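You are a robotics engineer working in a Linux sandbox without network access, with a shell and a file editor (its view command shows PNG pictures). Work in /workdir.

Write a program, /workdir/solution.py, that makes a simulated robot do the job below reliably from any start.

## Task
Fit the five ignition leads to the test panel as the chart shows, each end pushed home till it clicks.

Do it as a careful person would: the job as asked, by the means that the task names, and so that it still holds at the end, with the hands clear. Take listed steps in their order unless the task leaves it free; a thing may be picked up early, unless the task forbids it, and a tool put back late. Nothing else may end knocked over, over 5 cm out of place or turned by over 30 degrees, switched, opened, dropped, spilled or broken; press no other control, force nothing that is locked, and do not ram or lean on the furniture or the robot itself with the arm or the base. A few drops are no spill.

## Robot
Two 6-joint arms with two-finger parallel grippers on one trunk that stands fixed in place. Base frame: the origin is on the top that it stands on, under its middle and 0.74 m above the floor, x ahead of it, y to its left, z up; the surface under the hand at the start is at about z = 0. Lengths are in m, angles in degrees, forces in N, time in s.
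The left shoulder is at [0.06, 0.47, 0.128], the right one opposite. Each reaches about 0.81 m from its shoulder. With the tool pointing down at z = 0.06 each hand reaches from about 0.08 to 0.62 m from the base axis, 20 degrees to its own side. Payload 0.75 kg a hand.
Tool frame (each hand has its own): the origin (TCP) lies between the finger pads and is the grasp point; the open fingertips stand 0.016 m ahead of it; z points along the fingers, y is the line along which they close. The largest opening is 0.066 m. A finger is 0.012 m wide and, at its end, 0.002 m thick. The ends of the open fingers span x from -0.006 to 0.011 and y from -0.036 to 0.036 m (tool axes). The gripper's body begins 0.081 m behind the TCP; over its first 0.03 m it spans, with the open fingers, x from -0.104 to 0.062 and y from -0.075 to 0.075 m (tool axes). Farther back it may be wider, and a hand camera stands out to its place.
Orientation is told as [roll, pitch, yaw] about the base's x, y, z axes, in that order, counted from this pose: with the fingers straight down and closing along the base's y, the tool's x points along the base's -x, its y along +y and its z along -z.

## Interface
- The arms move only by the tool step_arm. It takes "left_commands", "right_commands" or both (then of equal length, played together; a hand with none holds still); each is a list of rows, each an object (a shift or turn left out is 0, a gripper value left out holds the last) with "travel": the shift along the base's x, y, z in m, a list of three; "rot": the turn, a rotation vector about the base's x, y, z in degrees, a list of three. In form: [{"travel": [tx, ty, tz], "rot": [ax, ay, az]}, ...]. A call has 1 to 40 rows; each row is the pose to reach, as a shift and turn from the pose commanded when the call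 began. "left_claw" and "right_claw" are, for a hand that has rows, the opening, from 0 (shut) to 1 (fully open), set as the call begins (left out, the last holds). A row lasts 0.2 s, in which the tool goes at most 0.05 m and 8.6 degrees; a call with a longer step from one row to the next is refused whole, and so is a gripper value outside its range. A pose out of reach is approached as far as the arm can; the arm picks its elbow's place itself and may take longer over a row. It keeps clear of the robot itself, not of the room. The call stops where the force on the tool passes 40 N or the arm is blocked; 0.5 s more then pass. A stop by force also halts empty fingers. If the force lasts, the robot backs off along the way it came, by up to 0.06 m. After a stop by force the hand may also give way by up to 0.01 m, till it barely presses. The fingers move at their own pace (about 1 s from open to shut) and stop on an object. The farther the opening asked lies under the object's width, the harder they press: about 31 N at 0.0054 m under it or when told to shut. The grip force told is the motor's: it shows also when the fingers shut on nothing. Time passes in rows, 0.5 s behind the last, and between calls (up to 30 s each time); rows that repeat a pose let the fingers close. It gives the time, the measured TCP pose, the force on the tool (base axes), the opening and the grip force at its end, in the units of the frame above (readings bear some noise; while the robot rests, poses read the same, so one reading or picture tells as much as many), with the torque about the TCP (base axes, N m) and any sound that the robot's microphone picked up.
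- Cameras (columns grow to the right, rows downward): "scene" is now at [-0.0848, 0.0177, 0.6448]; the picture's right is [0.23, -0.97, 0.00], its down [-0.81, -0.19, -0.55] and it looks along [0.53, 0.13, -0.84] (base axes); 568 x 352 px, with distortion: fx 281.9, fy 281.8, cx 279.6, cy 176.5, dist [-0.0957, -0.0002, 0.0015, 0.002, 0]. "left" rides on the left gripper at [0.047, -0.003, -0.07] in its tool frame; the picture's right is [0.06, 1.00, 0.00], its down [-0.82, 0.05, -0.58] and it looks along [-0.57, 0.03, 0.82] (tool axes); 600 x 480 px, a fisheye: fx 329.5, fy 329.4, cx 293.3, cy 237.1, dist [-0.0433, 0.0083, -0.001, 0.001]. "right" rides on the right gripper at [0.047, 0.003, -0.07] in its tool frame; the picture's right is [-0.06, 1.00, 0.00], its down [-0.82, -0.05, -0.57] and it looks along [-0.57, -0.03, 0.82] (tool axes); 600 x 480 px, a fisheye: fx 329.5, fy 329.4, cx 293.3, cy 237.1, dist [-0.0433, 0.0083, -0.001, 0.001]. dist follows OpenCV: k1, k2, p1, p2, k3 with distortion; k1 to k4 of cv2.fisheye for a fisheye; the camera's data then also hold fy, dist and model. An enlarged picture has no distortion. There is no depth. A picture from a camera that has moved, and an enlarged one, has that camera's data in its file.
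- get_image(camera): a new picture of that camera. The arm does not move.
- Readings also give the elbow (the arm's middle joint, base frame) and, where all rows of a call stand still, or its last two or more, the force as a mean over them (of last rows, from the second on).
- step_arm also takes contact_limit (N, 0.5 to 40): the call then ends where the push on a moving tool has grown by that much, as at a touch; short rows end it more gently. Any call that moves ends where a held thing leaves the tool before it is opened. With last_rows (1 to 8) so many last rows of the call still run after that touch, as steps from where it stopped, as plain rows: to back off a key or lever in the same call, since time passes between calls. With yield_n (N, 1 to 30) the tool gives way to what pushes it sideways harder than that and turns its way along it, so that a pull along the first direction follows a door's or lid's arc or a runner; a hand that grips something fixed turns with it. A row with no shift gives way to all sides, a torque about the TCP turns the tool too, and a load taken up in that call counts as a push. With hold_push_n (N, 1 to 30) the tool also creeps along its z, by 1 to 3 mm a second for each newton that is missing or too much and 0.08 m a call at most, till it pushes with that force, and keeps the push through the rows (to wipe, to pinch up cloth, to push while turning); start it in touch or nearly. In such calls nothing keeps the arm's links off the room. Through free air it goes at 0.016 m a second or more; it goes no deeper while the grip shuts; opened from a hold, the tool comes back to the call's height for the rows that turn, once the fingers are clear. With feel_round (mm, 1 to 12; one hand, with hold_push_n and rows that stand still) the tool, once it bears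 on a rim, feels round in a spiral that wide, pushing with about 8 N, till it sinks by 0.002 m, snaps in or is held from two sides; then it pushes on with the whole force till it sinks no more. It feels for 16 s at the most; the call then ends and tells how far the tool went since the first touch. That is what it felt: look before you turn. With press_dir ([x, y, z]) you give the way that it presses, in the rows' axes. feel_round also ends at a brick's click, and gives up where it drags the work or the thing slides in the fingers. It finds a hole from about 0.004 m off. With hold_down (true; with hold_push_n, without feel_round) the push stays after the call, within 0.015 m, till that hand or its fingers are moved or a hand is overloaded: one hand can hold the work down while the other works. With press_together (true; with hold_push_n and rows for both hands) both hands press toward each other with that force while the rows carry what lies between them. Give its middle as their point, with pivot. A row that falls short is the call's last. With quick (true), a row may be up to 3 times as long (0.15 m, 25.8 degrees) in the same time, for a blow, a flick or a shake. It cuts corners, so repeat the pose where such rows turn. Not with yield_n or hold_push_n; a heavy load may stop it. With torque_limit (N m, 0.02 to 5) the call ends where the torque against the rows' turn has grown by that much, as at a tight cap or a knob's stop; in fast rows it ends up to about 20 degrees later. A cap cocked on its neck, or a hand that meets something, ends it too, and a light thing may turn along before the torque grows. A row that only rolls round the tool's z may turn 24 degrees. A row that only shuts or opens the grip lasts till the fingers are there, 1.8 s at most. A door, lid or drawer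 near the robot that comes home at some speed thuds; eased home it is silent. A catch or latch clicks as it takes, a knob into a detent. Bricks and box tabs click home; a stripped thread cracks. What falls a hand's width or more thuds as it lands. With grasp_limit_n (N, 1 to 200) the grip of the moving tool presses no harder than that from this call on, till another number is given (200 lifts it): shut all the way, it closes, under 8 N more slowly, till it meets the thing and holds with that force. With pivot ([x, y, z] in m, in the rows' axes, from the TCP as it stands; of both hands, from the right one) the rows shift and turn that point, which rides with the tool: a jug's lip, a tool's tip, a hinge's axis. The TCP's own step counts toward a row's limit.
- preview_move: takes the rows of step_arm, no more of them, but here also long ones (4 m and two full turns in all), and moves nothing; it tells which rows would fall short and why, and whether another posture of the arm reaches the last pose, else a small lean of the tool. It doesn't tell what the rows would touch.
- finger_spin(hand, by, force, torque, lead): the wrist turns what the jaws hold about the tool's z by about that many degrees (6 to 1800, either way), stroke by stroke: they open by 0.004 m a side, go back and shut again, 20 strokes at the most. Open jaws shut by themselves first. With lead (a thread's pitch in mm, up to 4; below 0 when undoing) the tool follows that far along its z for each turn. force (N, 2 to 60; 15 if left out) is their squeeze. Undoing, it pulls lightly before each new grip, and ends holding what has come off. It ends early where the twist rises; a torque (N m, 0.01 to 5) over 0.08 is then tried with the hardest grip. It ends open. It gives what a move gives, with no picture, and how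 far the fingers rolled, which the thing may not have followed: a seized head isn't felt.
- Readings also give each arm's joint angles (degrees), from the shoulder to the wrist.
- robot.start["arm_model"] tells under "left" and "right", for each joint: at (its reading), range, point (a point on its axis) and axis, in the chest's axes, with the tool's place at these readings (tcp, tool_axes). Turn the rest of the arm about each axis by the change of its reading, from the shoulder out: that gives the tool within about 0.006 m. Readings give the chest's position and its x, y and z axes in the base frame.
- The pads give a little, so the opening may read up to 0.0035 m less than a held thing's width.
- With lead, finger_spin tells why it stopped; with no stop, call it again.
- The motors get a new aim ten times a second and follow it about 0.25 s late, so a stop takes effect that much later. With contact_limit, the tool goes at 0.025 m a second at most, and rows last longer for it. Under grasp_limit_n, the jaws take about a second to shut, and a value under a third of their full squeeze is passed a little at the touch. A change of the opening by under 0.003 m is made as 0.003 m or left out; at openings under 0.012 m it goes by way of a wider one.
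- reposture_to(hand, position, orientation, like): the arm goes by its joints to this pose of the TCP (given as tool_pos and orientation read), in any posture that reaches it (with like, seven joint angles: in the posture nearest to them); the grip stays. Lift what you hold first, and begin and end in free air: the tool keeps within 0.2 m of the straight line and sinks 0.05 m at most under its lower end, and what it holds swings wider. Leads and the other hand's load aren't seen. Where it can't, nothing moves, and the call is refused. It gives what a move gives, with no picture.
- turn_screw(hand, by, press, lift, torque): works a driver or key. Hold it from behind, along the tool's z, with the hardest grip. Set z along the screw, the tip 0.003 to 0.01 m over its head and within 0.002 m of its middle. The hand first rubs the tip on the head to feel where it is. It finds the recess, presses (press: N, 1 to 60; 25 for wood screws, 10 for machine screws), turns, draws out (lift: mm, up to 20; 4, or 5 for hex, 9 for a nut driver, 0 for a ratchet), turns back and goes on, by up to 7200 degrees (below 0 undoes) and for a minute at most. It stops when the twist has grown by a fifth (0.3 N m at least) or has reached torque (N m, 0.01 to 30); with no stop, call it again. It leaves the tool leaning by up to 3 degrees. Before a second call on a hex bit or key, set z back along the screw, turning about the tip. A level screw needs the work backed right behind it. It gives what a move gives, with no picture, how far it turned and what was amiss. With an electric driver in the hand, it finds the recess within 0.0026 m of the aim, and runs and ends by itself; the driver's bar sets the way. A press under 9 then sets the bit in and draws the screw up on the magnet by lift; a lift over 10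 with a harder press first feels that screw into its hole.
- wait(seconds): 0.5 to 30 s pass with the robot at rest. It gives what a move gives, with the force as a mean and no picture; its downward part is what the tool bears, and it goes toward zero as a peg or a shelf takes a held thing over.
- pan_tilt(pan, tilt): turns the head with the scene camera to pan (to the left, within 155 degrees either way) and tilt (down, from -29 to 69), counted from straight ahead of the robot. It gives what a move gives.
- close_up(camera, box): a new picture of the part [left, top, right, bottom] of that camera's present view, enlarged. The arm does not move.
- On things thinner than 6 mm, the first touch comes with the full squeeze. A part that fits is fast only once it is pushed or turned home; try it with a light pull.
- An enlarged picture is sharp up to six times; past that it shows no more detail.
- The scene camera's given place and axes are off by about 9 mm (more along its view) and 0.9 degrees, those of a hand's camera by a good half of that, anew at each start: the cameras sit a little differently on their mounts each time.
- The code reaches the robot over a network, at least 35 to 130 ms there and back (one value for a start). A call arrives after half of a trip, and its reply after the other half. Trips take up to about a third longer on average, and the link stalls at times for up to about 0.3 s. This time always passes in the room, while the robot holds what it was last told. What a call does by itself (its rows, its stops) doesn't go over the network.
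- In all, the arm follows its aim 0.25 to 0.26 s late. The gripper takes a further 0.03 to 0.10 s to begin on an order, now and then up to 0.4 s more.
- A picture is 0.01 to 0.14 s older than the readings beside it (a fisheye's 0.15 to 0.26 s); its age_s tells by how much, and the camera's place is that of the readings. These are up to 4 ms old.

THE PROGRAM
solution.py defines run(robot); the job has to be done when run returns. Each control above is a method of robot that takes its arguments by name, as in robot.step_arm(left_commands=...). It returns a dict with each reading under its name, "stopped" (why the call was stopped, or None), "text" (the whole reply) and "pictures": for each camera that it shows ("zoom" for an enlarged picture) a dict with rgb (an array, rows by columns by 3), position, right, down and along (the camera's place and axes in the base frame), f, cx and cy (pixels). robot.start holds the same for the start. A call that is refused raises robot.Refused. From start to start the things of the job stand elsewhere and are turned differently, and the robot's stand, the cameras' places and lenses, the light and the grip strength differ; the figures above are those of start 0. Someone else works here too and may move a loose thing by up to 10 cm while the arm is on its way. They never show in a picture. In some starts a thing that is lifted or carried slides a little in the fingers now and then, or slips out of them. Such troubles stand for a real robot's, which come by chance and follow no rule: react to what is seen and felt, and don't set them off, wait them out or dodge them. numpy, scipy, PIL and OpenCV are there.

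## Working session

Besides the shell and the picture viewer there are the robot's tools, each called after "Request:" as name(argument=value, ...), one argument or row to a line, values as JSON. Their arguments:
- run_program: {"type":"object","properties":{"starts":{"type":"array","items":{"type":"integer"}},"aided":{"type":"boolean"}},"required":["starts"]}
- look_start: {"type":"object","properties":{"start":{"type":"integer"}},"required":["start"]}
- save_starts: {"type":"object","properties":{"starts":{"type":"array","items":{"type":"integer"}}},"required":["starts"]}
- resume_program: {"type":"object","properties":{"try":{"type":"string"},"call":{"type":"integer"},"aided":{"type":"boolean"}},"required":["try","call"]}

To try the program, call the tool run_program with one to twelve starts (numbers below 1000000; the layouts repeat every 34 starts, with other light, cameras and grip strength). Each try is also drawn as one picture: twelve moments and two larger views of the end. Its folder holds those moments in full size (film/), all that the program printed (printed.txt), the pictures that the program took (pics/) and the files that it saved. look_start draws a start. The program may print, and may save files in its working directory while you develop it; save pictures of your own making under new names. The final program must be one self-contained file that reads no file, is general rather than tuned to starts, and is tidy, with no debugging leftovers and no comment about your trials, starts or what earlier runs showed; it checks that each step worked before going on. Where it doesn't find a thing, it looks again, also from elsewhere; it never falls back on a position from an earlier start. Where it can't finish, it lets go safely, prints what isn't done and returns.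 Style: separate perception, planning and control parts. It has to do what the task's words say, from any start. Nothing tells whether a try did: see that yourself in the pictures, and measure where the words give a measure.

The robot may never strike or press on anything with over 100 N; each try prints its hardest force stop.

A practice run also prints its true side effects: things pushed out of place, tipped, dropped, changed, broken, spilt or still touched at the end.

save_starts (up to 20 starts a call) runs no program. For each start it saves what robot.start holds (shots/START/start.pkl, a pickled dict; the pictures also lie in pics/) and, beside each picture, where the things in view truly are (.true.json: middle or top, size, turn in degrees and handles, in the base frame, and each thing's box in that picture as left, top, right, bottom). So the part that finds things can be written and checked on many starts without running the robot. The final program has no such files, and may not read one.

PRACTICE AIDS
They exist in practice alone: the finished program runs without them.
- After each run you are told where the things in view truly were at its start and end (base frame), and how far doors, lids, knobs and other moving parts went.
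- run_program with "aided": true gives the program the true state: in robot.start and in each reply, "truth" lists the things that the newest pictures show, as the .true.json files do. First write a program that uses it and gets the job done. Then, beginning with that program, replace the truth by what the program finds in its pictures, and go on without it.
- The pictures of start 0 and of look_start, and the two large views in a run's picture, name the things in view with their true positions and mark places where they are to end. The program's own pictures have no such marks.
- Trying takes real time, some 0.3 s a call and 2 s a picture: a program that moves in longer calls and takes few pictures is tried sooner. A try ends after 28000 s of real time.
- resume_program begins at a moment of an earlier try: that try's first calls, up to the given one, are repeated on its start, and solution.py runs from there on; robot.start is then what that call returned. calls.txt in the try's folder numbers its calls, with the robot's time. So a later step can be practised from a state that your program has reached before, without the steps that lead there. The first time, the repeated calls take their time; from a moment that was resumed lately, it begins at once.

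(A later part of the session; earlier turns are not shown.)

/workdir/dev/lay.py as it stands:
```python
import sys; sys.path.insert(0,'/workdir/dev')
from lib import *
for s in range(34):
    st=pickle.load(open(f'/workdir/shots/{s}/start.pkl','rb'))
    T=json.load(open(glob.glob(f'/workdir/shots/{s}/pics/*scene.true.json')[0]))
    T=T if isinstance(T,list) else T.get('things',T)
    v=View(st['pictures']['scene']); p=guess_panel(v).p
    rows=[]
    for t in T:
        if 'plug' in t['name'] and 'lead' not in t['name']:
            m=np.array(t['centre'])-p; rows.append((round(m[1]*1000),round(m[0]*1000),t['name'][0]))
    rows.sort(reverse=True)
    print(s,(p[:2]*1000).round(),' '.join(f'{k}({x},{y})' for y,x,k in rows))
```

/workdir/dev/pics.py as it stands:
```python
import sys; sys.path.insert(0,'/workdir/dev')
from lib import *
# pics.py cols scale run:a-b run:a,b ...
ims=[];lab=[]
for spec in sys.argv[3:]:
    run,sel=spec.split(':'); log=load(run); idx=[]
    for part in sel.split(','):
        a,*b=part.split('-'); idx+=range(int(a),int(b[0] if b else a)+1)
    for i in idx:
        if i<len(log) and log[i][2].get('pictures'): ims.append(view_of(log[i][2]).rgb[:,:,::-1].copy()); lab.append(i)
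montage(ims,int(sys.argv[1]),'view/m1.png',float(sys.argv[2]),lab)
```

View /workdir/view/m1.png

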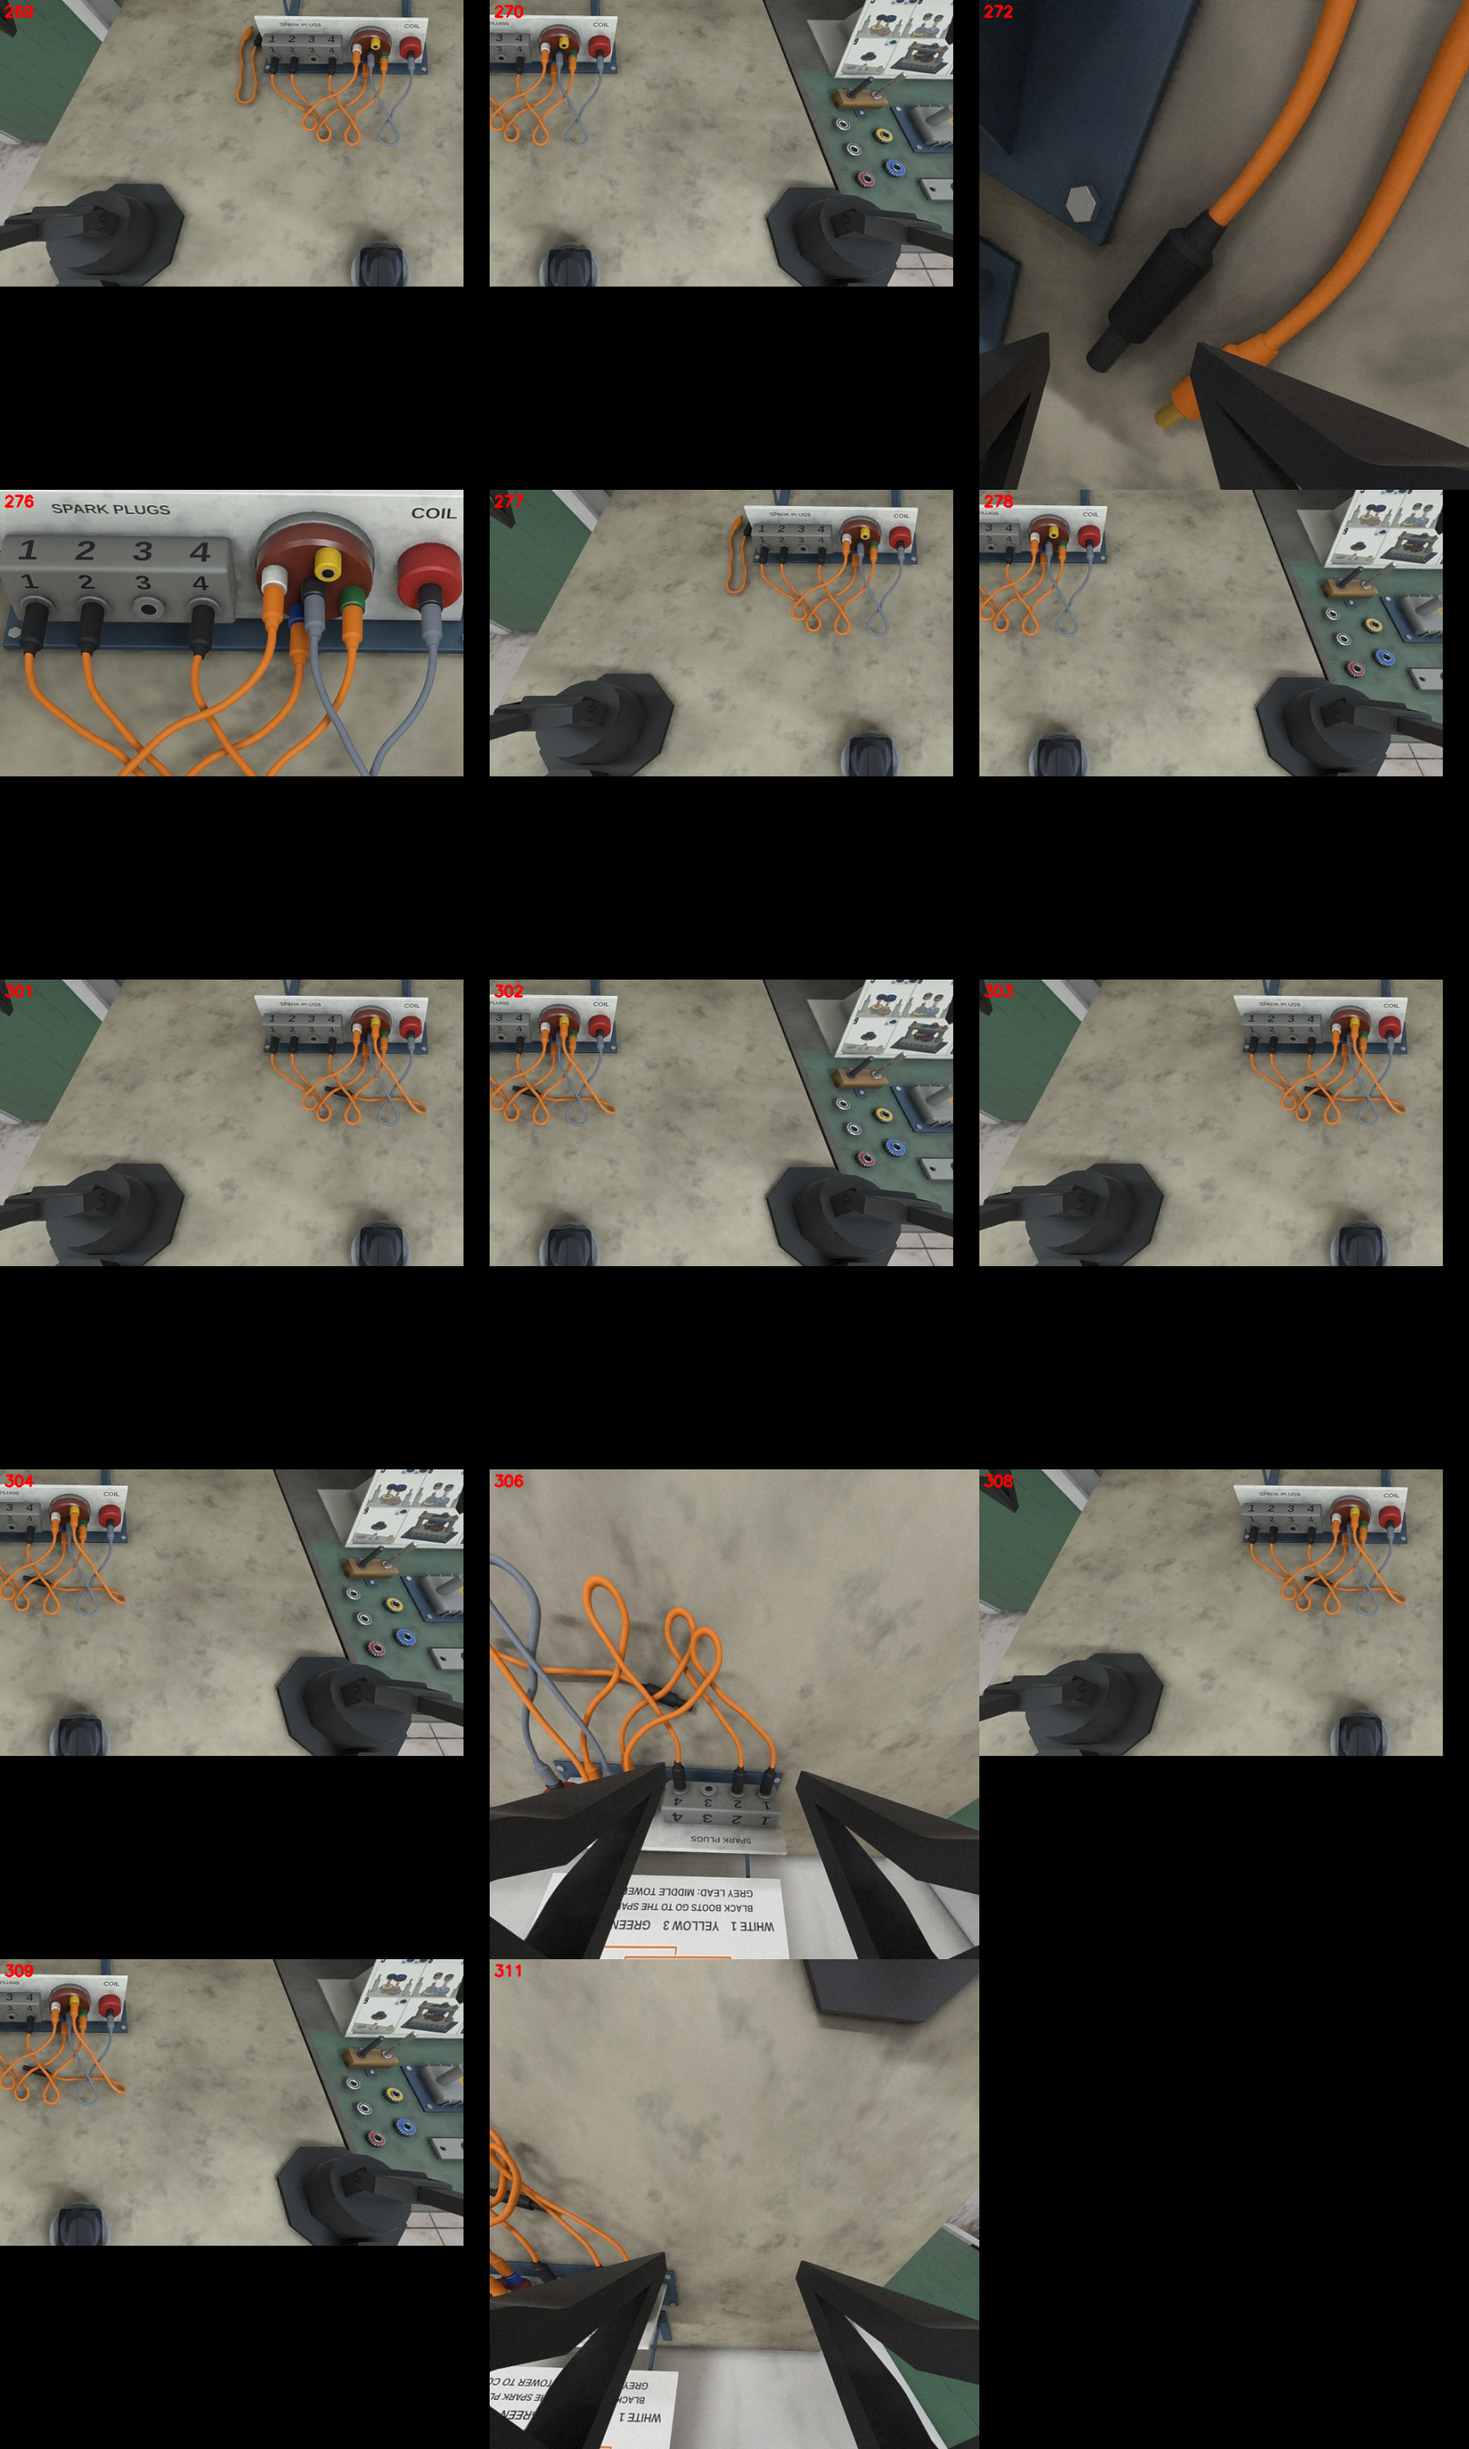

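```bash
cd /workdir && python dev/pics.py 3 0.8 026_start10:85,87,112,116,128 026_start12:220,246,249,272,275 026_start21:146-160; sed -n '/^\[146\] survey/,/^\[205\]/p' runs/026_start21/notes.txt | grep -v gap | cut -c1-140
```

```text
[146] survey 0 7 plugs [2, 2, 7] []
[146] right grey coil [ -3.2 -76.3   7.5] 9 SHIFT 5.4
[148]     rating 0.73 0.89
[148]   lying [-5.  -0.1  1.9] 0 [386.1 -92.3   9.4]
[148]   grip 36 0 0.031 0.025 [11.9  1.9 -0.1] 0.4
[150]   down [-0.7  0.5  0.4] [-0.1  2.2  3.1]
[153]     rating 0.21 0.77
[159] SETBACK the plug is not seen between the fingers
[163] survey 0 7 plugs [2, 2, 6] []
[163] right grey coil [-36.  -41.2   7.5] 14  0.2
[166]     rating 0.75 0.92
[166]   lying [-4.  -0.2  2.1] -1 [354.6 -60.    9.6]
[168]     rating 0.78 0.92
[168]   lying [ 0.4 -0.3  0.1] 0 [355.  -60.3   9.7]
[170]     rating 0.77 0.91
[170]   lying [ 0.   0.  -0.1] 0 [355.  -60.2   9.6]
[170]   grip 26 0 0.031 0.025 [11.7  2.7 -0.1] 0.08
[173]   down [8.1 0.1 8.1] [-1.3  2.8  9.5]
[176]     rating 0.7 0.89
[176]   held 0.01 [12.5  0.1  6.3] [ 0.  -0.7  0.1]
[179]     rating 0.7 0.93
[179]   held 0.0099 [-0.   0.  -0.1] [-0.  -0.2 -0. ]
[179]   sighted ['coil'] [ 0.1 -0.1 -0.1]
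[179]   fit coil 0 4.2 0 0
[181]    set [-3.5 -0.9 -1.2] [ 0.3 -0.2] [-4.  -5.3 -0.8] 
[182]    wiggle 4 [ 4.9 -0.   0.4] [-0.3  0.2] [-5.8 -2.3 -0.6] 
[183]    push 10 [9.5 0.1 2.2] [-0.5  0.6] [-15.2  -6.5  -0.4] 
[184]    push 10 [10.2  0.2  2. ] [-0.4  0.4] [-20.9 -10.6   2.5] 
[185]    push 14 [11.   0.6  1.8] [-0.3  0.5] [-24.9 -10.3   3. ] 
[188] SETBACK the plug has slipped out of the fingers
[190] right PRESS coil 26 0 0.0 0.005
[193]    at [ 8.4 -1.9  0.6] [ 0.1 -0.2] [ 1.1 -0.1  2.9] 
[195]    push 10 [ 8.4 -0.2  0.4] [0.  0.3] [-17.9  -6.5   2.5] 
[196]    push 14 [8.7 0.1 0.5] [-0.1  0.4] [-20.9  -7.7   0.8] 
[197]    push 18 [11.7 -0.2  0.7] [-0.5  0.2] [-22.4  -5.    0.1] snap
[201]    off [ 1.5  0.5 -3.8]
[205] survey 0 6 plugs [2, 2, 5] [25.5]
```

View /workdir/view/m1.png

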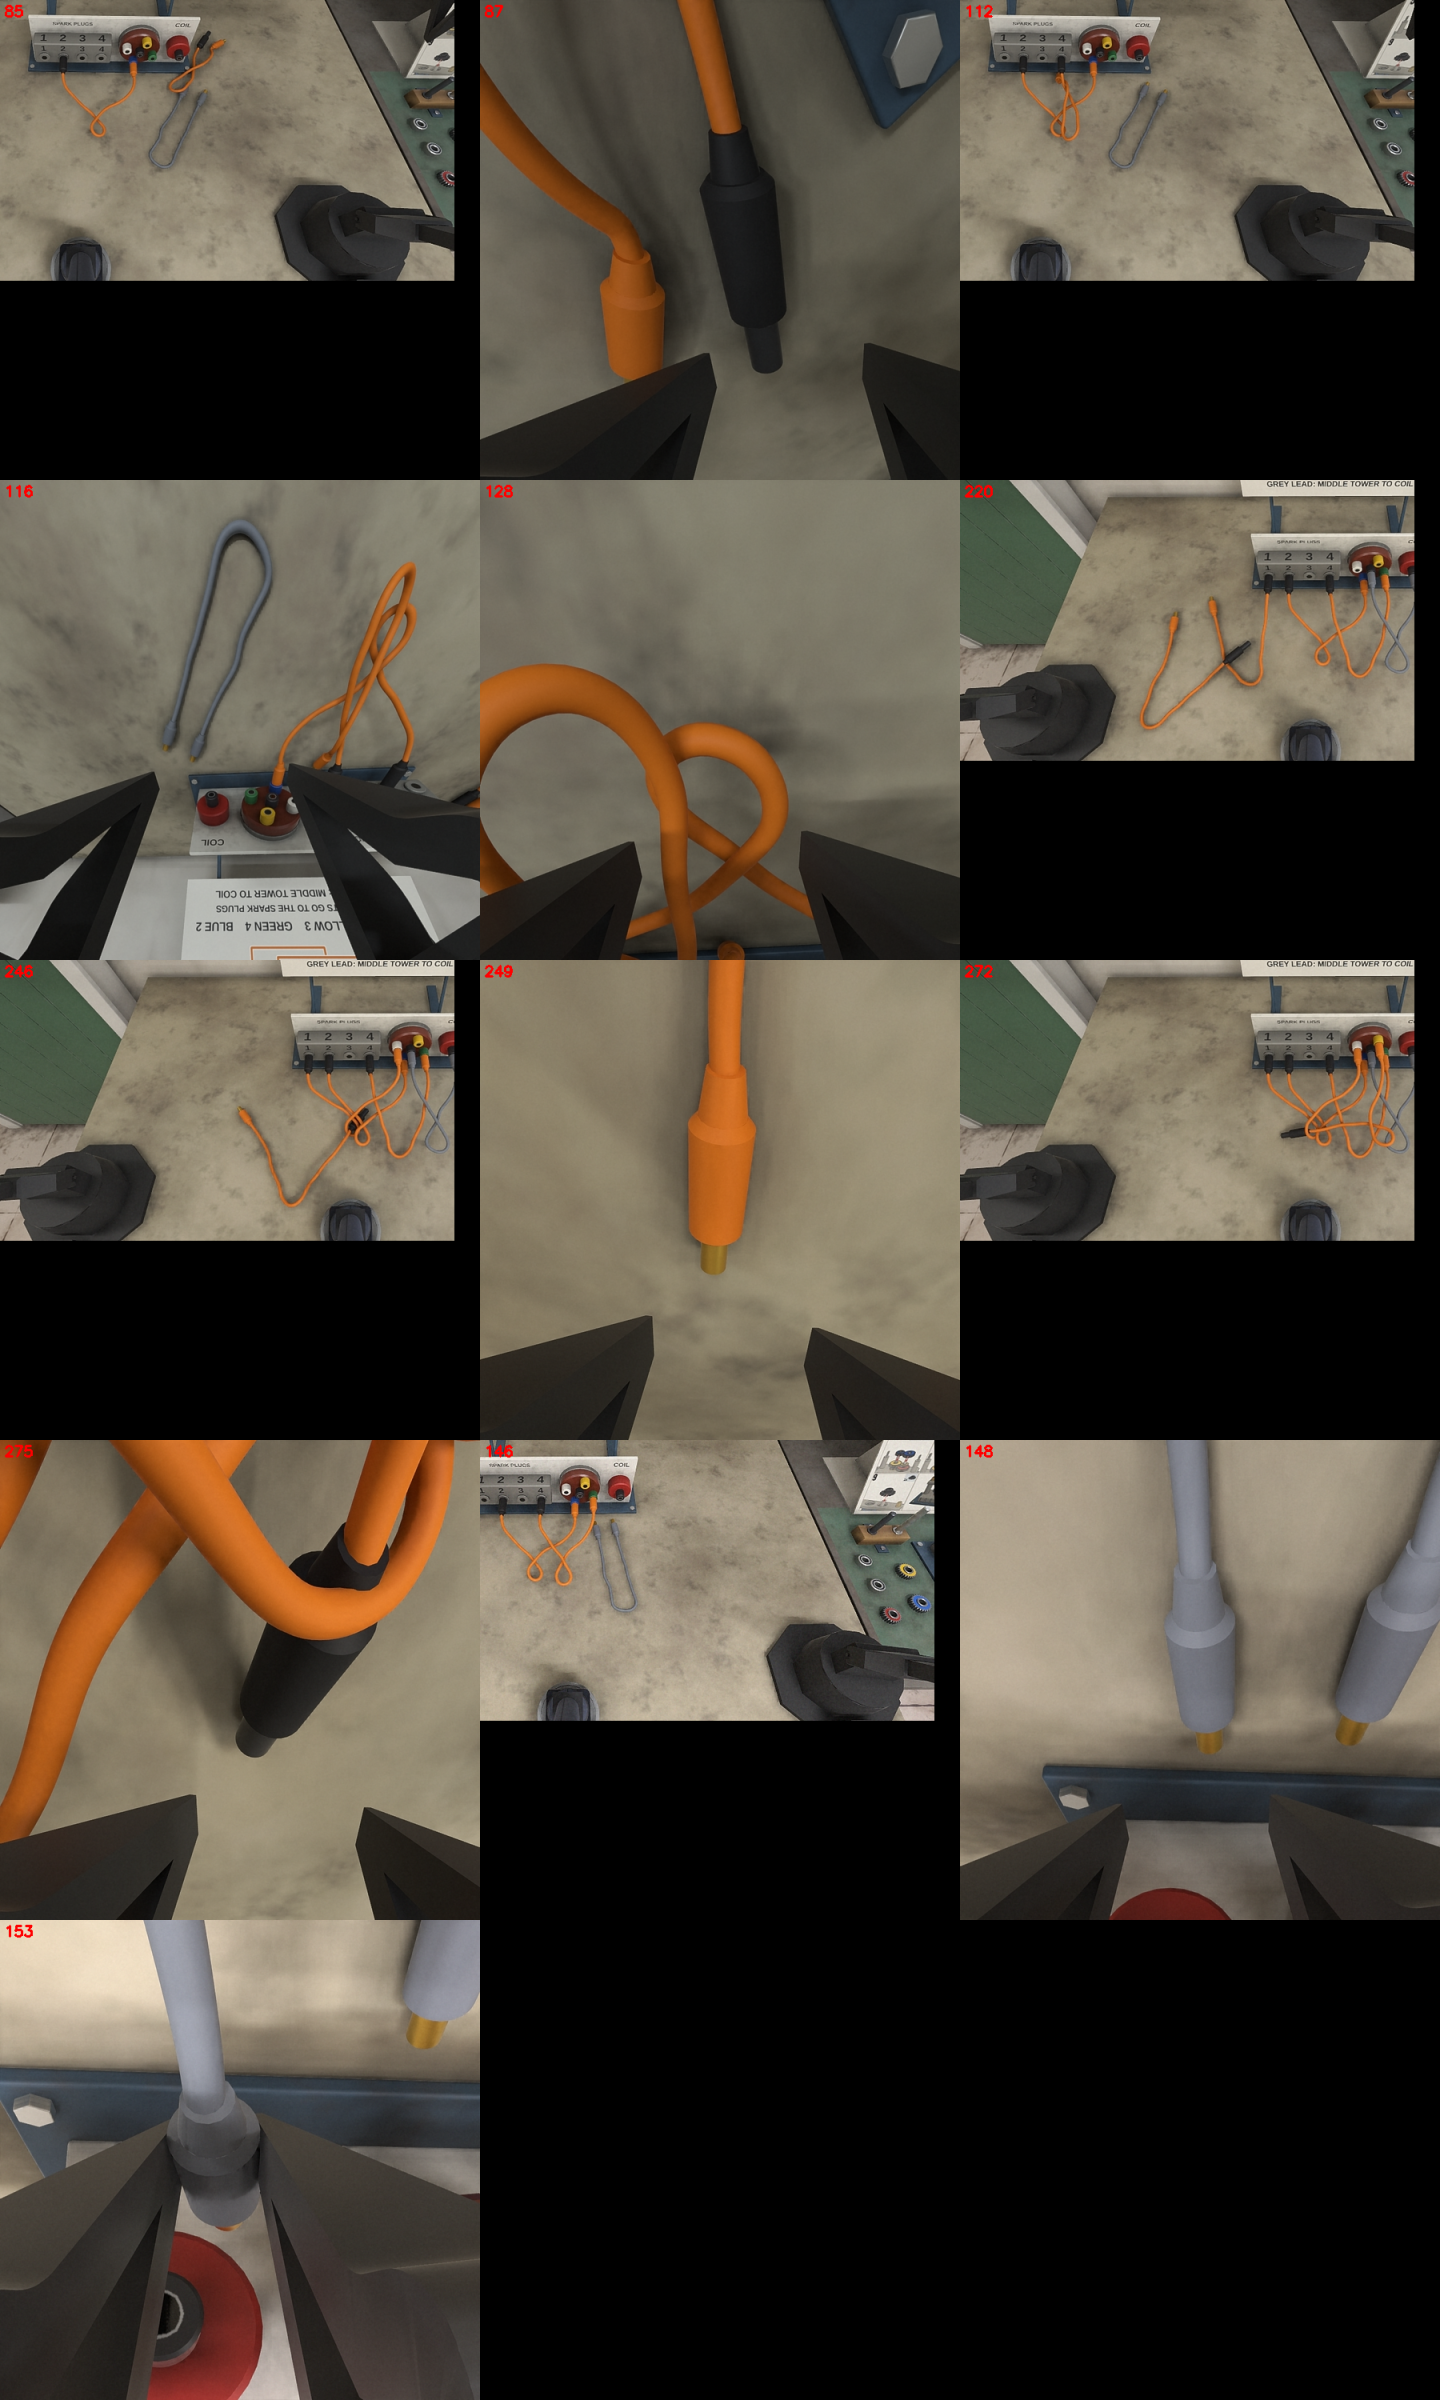

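```bash
cd /workdir && cat dev/resume.py dev/x1.py; python dev/lay.py; grep -h rating runs/026_start*/notes.txt runs/023_start*/notes.txt | awk '{print $3,$4}' | sort -n | head -50 | tr '\n' ';'
```

```text
import glob as _glob
class _Pic(dict):
    def __missing__(s,k):
        if k=='rgb': return np.ascontiguousarray(cv2.imread(s['file'])[:,:,::-1])
        raise KeyError(k)
class _Switch(BaseException): pass
class _Resumed:
    """replays a logged run up to a call, then goes on with the robot"""
    def __init__(s,robot,run,stop):
        s._r=robot; s.Refused=robot.Refused; s.i=0; s.stop=stop
        s.log=_pickle.load(open(f'/workdir/runs/{run}/log.pkl','rb'))
        files=iter(sorted(f for f in _glob.glob(f'/workdir/runs/{run}/pics/*.png') if '/000_' not in f))
        for i,(n,k,r) in enumerate(s.log[:stop+1]):
            for c,p in list(r.get('pictures',{}).items()):
                r['pictures'][c]=_Pic(p,file=next(files) if i else f'/workdir/runs/{run}/pics/000_{c}.png')
        s.start=s.log[0][2]
    def __getattr__(s,name):
        def f(**k):
            if s.i>=s.stop: return getattr(s._r,name)(**k)
            s.i+=1; n,kk,r=s.log[s.i]
            assert n==name,('diverged',s.i,n,name)
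            return r
        return f
_run2=run
def run(robot): _run2(_Resumed(robot,*RESUME))
RESUME=('023_start25',125)
_old=Insertion.push_home
def _push_home(self):
    if len(_P.log)<120: return _old(self)
    for force in (10,10):
        before=self.depth; lead=np.clip(self.nose+MM-before,MM,3.5*MM)
        self.arm.push(self.pose_at(before+lead),self.tip,force*self.inward)
    print(len(_P.log)-1,*self.where())
    arm=self.arm
    for force,a,b in [(14,0,0),(18,0,0),(18,6,0),(18,-6,0),(18,0,5),(18,0,-5),(18,12,0),(18,-12,0),(24,0,0),(24,6,0),(24,-6,0)]:
        pose=self.pose_at(self.depth+2*MM)
        F=force*self.inward+a*Y_AXIS+b*Z_AXIS
        aim=arm.wound(pose,self.tip,F); share=min(55*MM/norm(arm.lag(aim)),1)
        arm.lean([(pose,share*F)]*2,self.tip)
        base=arm.aim
        st=arm.drive([aim,aim,aim],quick=True)
        print(force,a,b,round(norm(arm.lag(aim))*1000),(st or '')[:62],*self.where())
        if self.clicked: break
    self.arm.relax()
    raise _Switch()
Insertion.push_home=_push_home
_run3=run
def run(robot):
    try: _run3(robot)
    except _Switch: pass
0 [ 430. -110.] o(-13,523) s(-29,485) o(-72,391) s(-71,349) o(-130,246) s(-104,213) g(-84,-65) g(-87,-107) o(105,-316) s(94,-356)
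1 [ 433. -128.] o(-93,497) s(-90,455) o(126,454) s(130,412) o(-31,253) s(-21,213) g(-100,-144) o(85,-150) g(-118,-183) s(99,-190)
2 [361. -23.] o(91,409) s(104,370) o(-12,320) o(103,303) s(109,267) s(-40,253) g(6,-182) o(153,-191) g(21,-221) s(136,-229)
3 [ 352. -119.] o(79,506) s(90,465) o(5,361) s(2,319) o(-67,204) s(-46,168) g(-78,-66) g(-84,-108) o(44,-259) s(55,-300)
4 [388. -80.] o(17,532) s(6,492) o(22,361) o(-109,325) s(19,321) s(-92,291) g(-126,-109) g(-137,-149) o(-52,-267) s(-77,-301)
5 [ 442. -116.] o(7,500) s(19,460) o(99,430) s(77,396) o(-105,245) s(-107,203) g(-67,-96) g(-92,-130) o(-39,-291) s(-43,-333)
6 [442. -29.] o(102,407) s(95,365) o(-109,321) o(48,320) s(66,282) s(-95,281) g(84,-172) g(93,-213) o(15,-293) s(42,-326)
7 [ 322. -137.] o(159,404) o(44,389) s(146,364) s(44,347) o(-24,277) s(-33,236) g(132,-151) g(142,-192) o(41,-272) s(63,-308)
8 [412. -89.] o(36,528) s(44,486) o(-28,419) s(-21,378) o(-159,266) s(-147,226) g(-108,-58) g(-105,-100) o(67,-207) s(87,-244)
9 [ 322. -116.] o(125,415) s(104,379) o(50,316) s(39,275) o(-75,186) s(-83,145) g(-79,-96) g(-81,-138) o(90,-271) s(92,-313)
10 [ 433. -128.] o(27,503) s(3,468) o(115,436) s(103,396) o(-56,272) s(-61,230) g(-39,-109) g(-60,-147) s(117,-180) o(105,-217)
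11 [391. -77.] o(109,466) s(117,425) o(-76,404) s(-81,362) o(-149,302) s(-125,267) g(-133,-169) g(-118,-209) o(144,-265) s(128,-304)
12 [ 322. -125.] o(-62,412) o(28,396) s(-70,357) s(36,354) o(145,348) s(140,306) g(85,-174) g(90,-196) s(70,-322) o(58,-349)
13 [ 328. -140.] o(97,504) s(72,470) o(-8,444) s(-3,376) o(42,327) s(14,293) g(-98,-44) g(-122,-79) o(139,-242) s(153,-281)
14 [439.  22.] o(-58,443) s(-55,401) o(37,351) s(15,316) o(-127,218) s(-131,176) g(-86,-77) g(-101,-116) o(60,-212) s(54,-253)
15 [439. -20.] o(133,477) s(139,435) s(17,344) o(1,325) o(-77,265) s(-89,224) g(-29,-69) g(-50,-105) o(93,-211) s(82,-251)
16 [ 424. -128.] o(123,510) s(110,470) o(123,420) s(121,378) o(-112,269) s(-90,233) g(-110,-36) g(-91,-73) o(-48,-287) s(-34,-327)
17 [ 424. -119.] o(-123,501) s(-101,465) o(82,445) s(82,403) o(-29,308) s(-5,274) g(-23,-134) g(-15,-175) o(-67,-291) s(-43,-325)
18 [391. -92.] o(103,490) s(126,426) o(121,368) s(118,331) o(-67,247) s(-51,208) g(63,-129) g(68,-171) o(-55,-237) s(-66,-277)
19 [ 430. -140.] o(-4,542) s(-6,503) o(107,462) s(99,420) o(84,377) s(85,335) g(-114,-87) g(-133,-125) o(105,-152) s(112,-193)
20 [436.  28.] o(4,467) s(27,432) o(110,382) s(86,348) o(-42,271) s(-41,229) g(20,-164) g(2,-202) o(9,-259) s(11,-301)
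21 [418. -11.] o(142,425) s(131,388) o(54,347) s(37,300) o(-82,223) s(-69,183) g(-23,-52) g(-17,-93) o(25,-265) s(17,-306)
22 [430. -20.] o(44,538) s(27,500) o(88,344) s(87,302) o(-95,293) s(-83,253) g(33,-185) g(11,-221) o(38,-287) s(55,-325)
23 [ 421. -122.] o(-46,468) o(126,461) s(-55,448) s(111,422) o(133,320) s(141,279) g(138,-177) g(128,-218) o(113,-294) s(114,-336)
24 [ 322. -119.] o(113,393) o(17,390) s(136,357) s(42,356) o(-105,288) s(-129,253) g(-98,-156) g(-114,-195) o(95,-303) s(69,-336)
25 [427.  31.] o(-6,497) s(-1,455) o(26,408) s(53,375) o(154,315) s(130,281) g(-10,-43) g(-16,-85) o(45,-288) s(48,-330)
26 [343. -80.] o(126,423) s(106,386) o(10,330) o(-86,293) s(25,290) s(-69,266) g(10,-152) g(2,-193) o(77,-241) s(68,-282)
27 [361. -29.] o(134,526) s(151,488) o(33,436) s(81,379) o(92,318) s(66,268) g(135,-168) g(148,-208) o(-67,-262) s(-90,-298)
28 [ 334. -125.] o(-35,544) s(-14,509) o(100,423) s(119,386) o(33,321) s(16,284) g(113,-177) g(109,-229) o(9,-237) s(-12,-276)
29 [ 337. -107.] o(28,424) o(-110,389) s(35,383) s(-122,350) o(12,308) s(-5,271) g(14,-165) g(-8,-200) o(46,-282) s(59,-322)
30 [ 436. -122.] o(-24,525) s(-34,485) o(95,444) s(113,406) o(-46,334) s(-53,292) g(-43,-172) g(-23,-209) o(-54,-272) s(-32,-308)
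31 [424.  22.] o(85,554) s(74,514) o(25,379) s(49,344) o(143,328) s(126,289) g(-29,-159) o(116,-174) g(-48,-197) s(132,-213)
32 [382. -68.] o(74,501) s(50,466) o(126,413) s(125,371) o(-34,273) s(-54,236) g(-80,-103) g(-95,-142) o(20,-307) s(10,-347)
33 [451. -38.] o(77,472) s(81,436) o(-70,408) s(-68,391) o(60,360) s(51,319) g(-120,-107) g(-97,-143) o(99,-196) s(91,-237)
0.0 0.14;0.0 0.16;0.01 0.19;0.01 0.2;0.11 0.21;0.11 0.23;0.21 0.77;0.23 0.36;0.25 0.39;0.26 0.36;0.28 0.27;0.3 0.37;0.31 0.34;0.31 0.34;0.32 0.28;0.36 0.79;0.38 0.38;0.38 0.39;0.38 0.78;0.38 0.8;0.38 0.81;0.39 0.24;0.39 0.82;0.4 0.23;0.4 0.29;0.4 0.78;0.4 0.83;0.4 0.84;0.41 0.18;0.41 0.31;0.41 0.42;0.41 0.72;0.41 0.84;0.41 0.85;0.41 0.87;0.41 0.88;0.41 0.94;0.42 0.81;0.42 0.89;0.43 0.29;0.43 0.82;0.43 0.85;0.44 0.19;0.44 0.84;0.45 0.82;0.45 0.85;0.45 0.87;0.45 0.92;0.45 0.93;0.45 0.95;
```

```bash
cd /workdir && cat src/a_geometry.py | sed -n 1,153p | grep -vE '^\s*$' | cut -c1-150 | head -120; cat dev/fits.py
```

```text
"""Fit the five ignition leads to the test panel."""
import itertools
from dataclasses import dataclass, replace
import cv2
import numpy as np
from scipy import ndimage
from scipy.optimize import least_squares
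from scipy.spatial.distance import cdist
from scipy.spatial.transform import Rotation
# ======================================================================================
# Geometry
# ======================================================================================
MM = 1e-3
X_AXIS, Y_AXIS, Z_AXIS = np.eye(3)
TOOL_DOWN = np.diag([-1.0, 1.0, -1.0])
def unit(v):
    return v / np.linalg.norm(v, axis=-1, keepdims=True)
def norm(v):
    return float(np.linalg.norm(v))
def ramp(x, low, high):
    return np.clip((x - low) / (high - low), 0, 1)
def grid(*spans):
    """All sums of steps along some directions; each span is (direction, half width, step)."""
    lines = [np.arange(-round(half / step), round(half / step) + 1)[:, None] * step * direction
             for direction, half, step in spans]
    return np.array([sum(steps) for steps in itertools.product(*lines)])
BALL = unit(grid((X_AXIS, 1, 1), (Y_AXIS, 1, 1), (Z_AXIS, 1, 1)) + 1e-9)
def turn(rotvec):
    """Rotation matrix of a rotation vector in radians."""
    return cv2.Rodrigues(np.asarray(rotvec, float))[0]
def rotvec(matrix):
    return Rotation.from_matrix(matrix).as_rotvec()
def heading(yaw):
    """Level unit vector for a yaw in degrees."""
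    return np.array([np.cos(np.radians(yaw)), np.sin(np.radians(yaw)), 0.0])
def yaw_of(v):
    return float(np.degrees(np.arctan2(v[1], v[0])))
def wrap(degrees):
    return (degrees + 180.0) % 360.0 - 180.0
def align(a, b):
    """Smallest rotation that takes direction a to direction b."""
    axis = np.cross(a, b)
    return turn(axis / max(norm(axis), 1e-12) * np.arctan2(norm(axis), a @ b))
def tool_axes(yaw, pitch, roll=0.0):
    """Fingers leaning forward by pitch, rolled about the level direction of yaw."""
    return Rotation.from_euler("ZXY", [yaw, roll, -pitch], degrees=True).as_matrix() @ TOOL_DOWN
@dataclass(frozen=True, eq=False)
class Pose:
    p: np.ndarray
    R: np.ndarray
    def __matmul__(self, other):
        return Pose(self.p + self.R @ other.p, self.R @ other.R)
    def inverse(self):
        return Pose(-self.R.T @ self.p, self.R.T)
    def apply(self, points):
        return np.asarray(points) @ self.R.T + self.p
    def local(self, points):
        return (np.asarray(points) - self.p) @ self.R
    def moved(self, shift, spin=(0.0, 0.0, 0.0)):
        """Shifted, and turned about its own origin, along the parent's axes."""
        return Pose(self.p + shift, turn(spin) @ self.R)
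    def to(self, other):
        """Shift and rotation vector that lead to the other pose."""
        return np.r_[other.p - self.p, rotvec(other.R @ self.R.T)]
class View:
    """A picture together with the camera that took it."""
    def __init__(self, picture, pose=None):
        self.picture = picture
        self.rgb = np.asarray(picture["rgb"])
        axes = np.stack([picture["right"], picture["down"], picture["along"]], 1)
        self.pose = pose or Pose(np.array(picture["position"], float),
                                 Rotation.from_matrix(axes).as_matrix())
        self.f = np.array([picture["f"], picture.get("fy", picture["f"])])
        self.centre = np.array([picture["cx"], picture["cy"]])
        self.model = picture.get("model")
        self.dist = np.array(picture.get("dist", ()), float)
        self.size = np.array(self.rgb.shape[1::-1])
    def at(self, pose):
        return View(self.picture, pose)
    def project(self, points, pose=None):
        q = (pose or self.pose).local(points)
        n = q[..., :2] / np.maximum(q[..., 2:], 1e-4)
        r2 = np.sum(n * n, -1, keepdims=True)
        if self.model == "fisheye":
            r = np.sqrt(r2) + 1e-12
            t = np.arctan(r)
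            n = n / r * t * np.polyval(np.r_[self.dist[::-1], 1.0], t * t)
        elif self.model:
            k1, k2, p1, p2, k3 = self.dist
            x, y, s = n[..., :1], n[..., 1:], np.minimum(r2, 2.5)
            n = n * (1 + k1 * s + k2 * s ** 2 + k3 * s ** 3) + np.concatenate(
                [2 * p1 * x * y + p2 * (r2 + 2 * x * x), p1 * (r2 + 2 * y * y) + 2 * p2 * x * y], -1)
        return n * self.f + self.centre
    def rays(self, pixels):
        n = (np.atleast_2d(pixels).astype(float) - self.centre) / self.f
        if self.model:
            undistort = cv2.fisheye.undistortPoints if self.model == "fisheye" else cv2.undistortPoints
            n = undistort(n.reshape(-1, 1, 2), np.eye(3), self.dist)[:, 0]
        return unit(np.c_[n, np.ones(len(n))]) @ self.pose.R.T
    def on_level(self, pixels, z):
        rays = self.rays(pixels)
        return self.pose.p + rays * ((z - self.pose.p[2]) / rays[:, 2:])
    def shows(self, pixels, margin=2.0):
        return np.all((pixels >= margin) & (pixels <= self.size - 1 - margin), -1)
    def pixels_per_metre(self, point):
        return self.f[0] / max(self.pose.local(point)[2], 0.02)
import sys,glob,re,os
for f in sorted(g for a in sys.argv[1:] for g in glob.glob(f'/workdir/runs/{a}*/notes.txt')):
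    out=[];cur=None
    for l in open(f):
        w=l.split()
        if len(w)<2: continue
        if w[1]=='fit': cur=[w[2][:2]+('*' if nosight else ''),0,0,None]; out.append(cur)
        if w[1]=='held': nosight=False
        if w[1]=='no': nosight=True
        if w[1]=='wiggle': cur[1]+=1
        if w[1]=='push':
            cur[2]=int(w[2])
            if 'snap' in l: cur[3]=float(re.findall(r'-?\d+\.?\d*',l.split('[')[2])[0])
    print(os.path.basename(os.path.dirname(f)),' '.join('%s:w%d,%dN,%s'%(c[0],c[1],c[2],'%.0f'%c[3] if c[3] is not None else 'X') for c in out))
```

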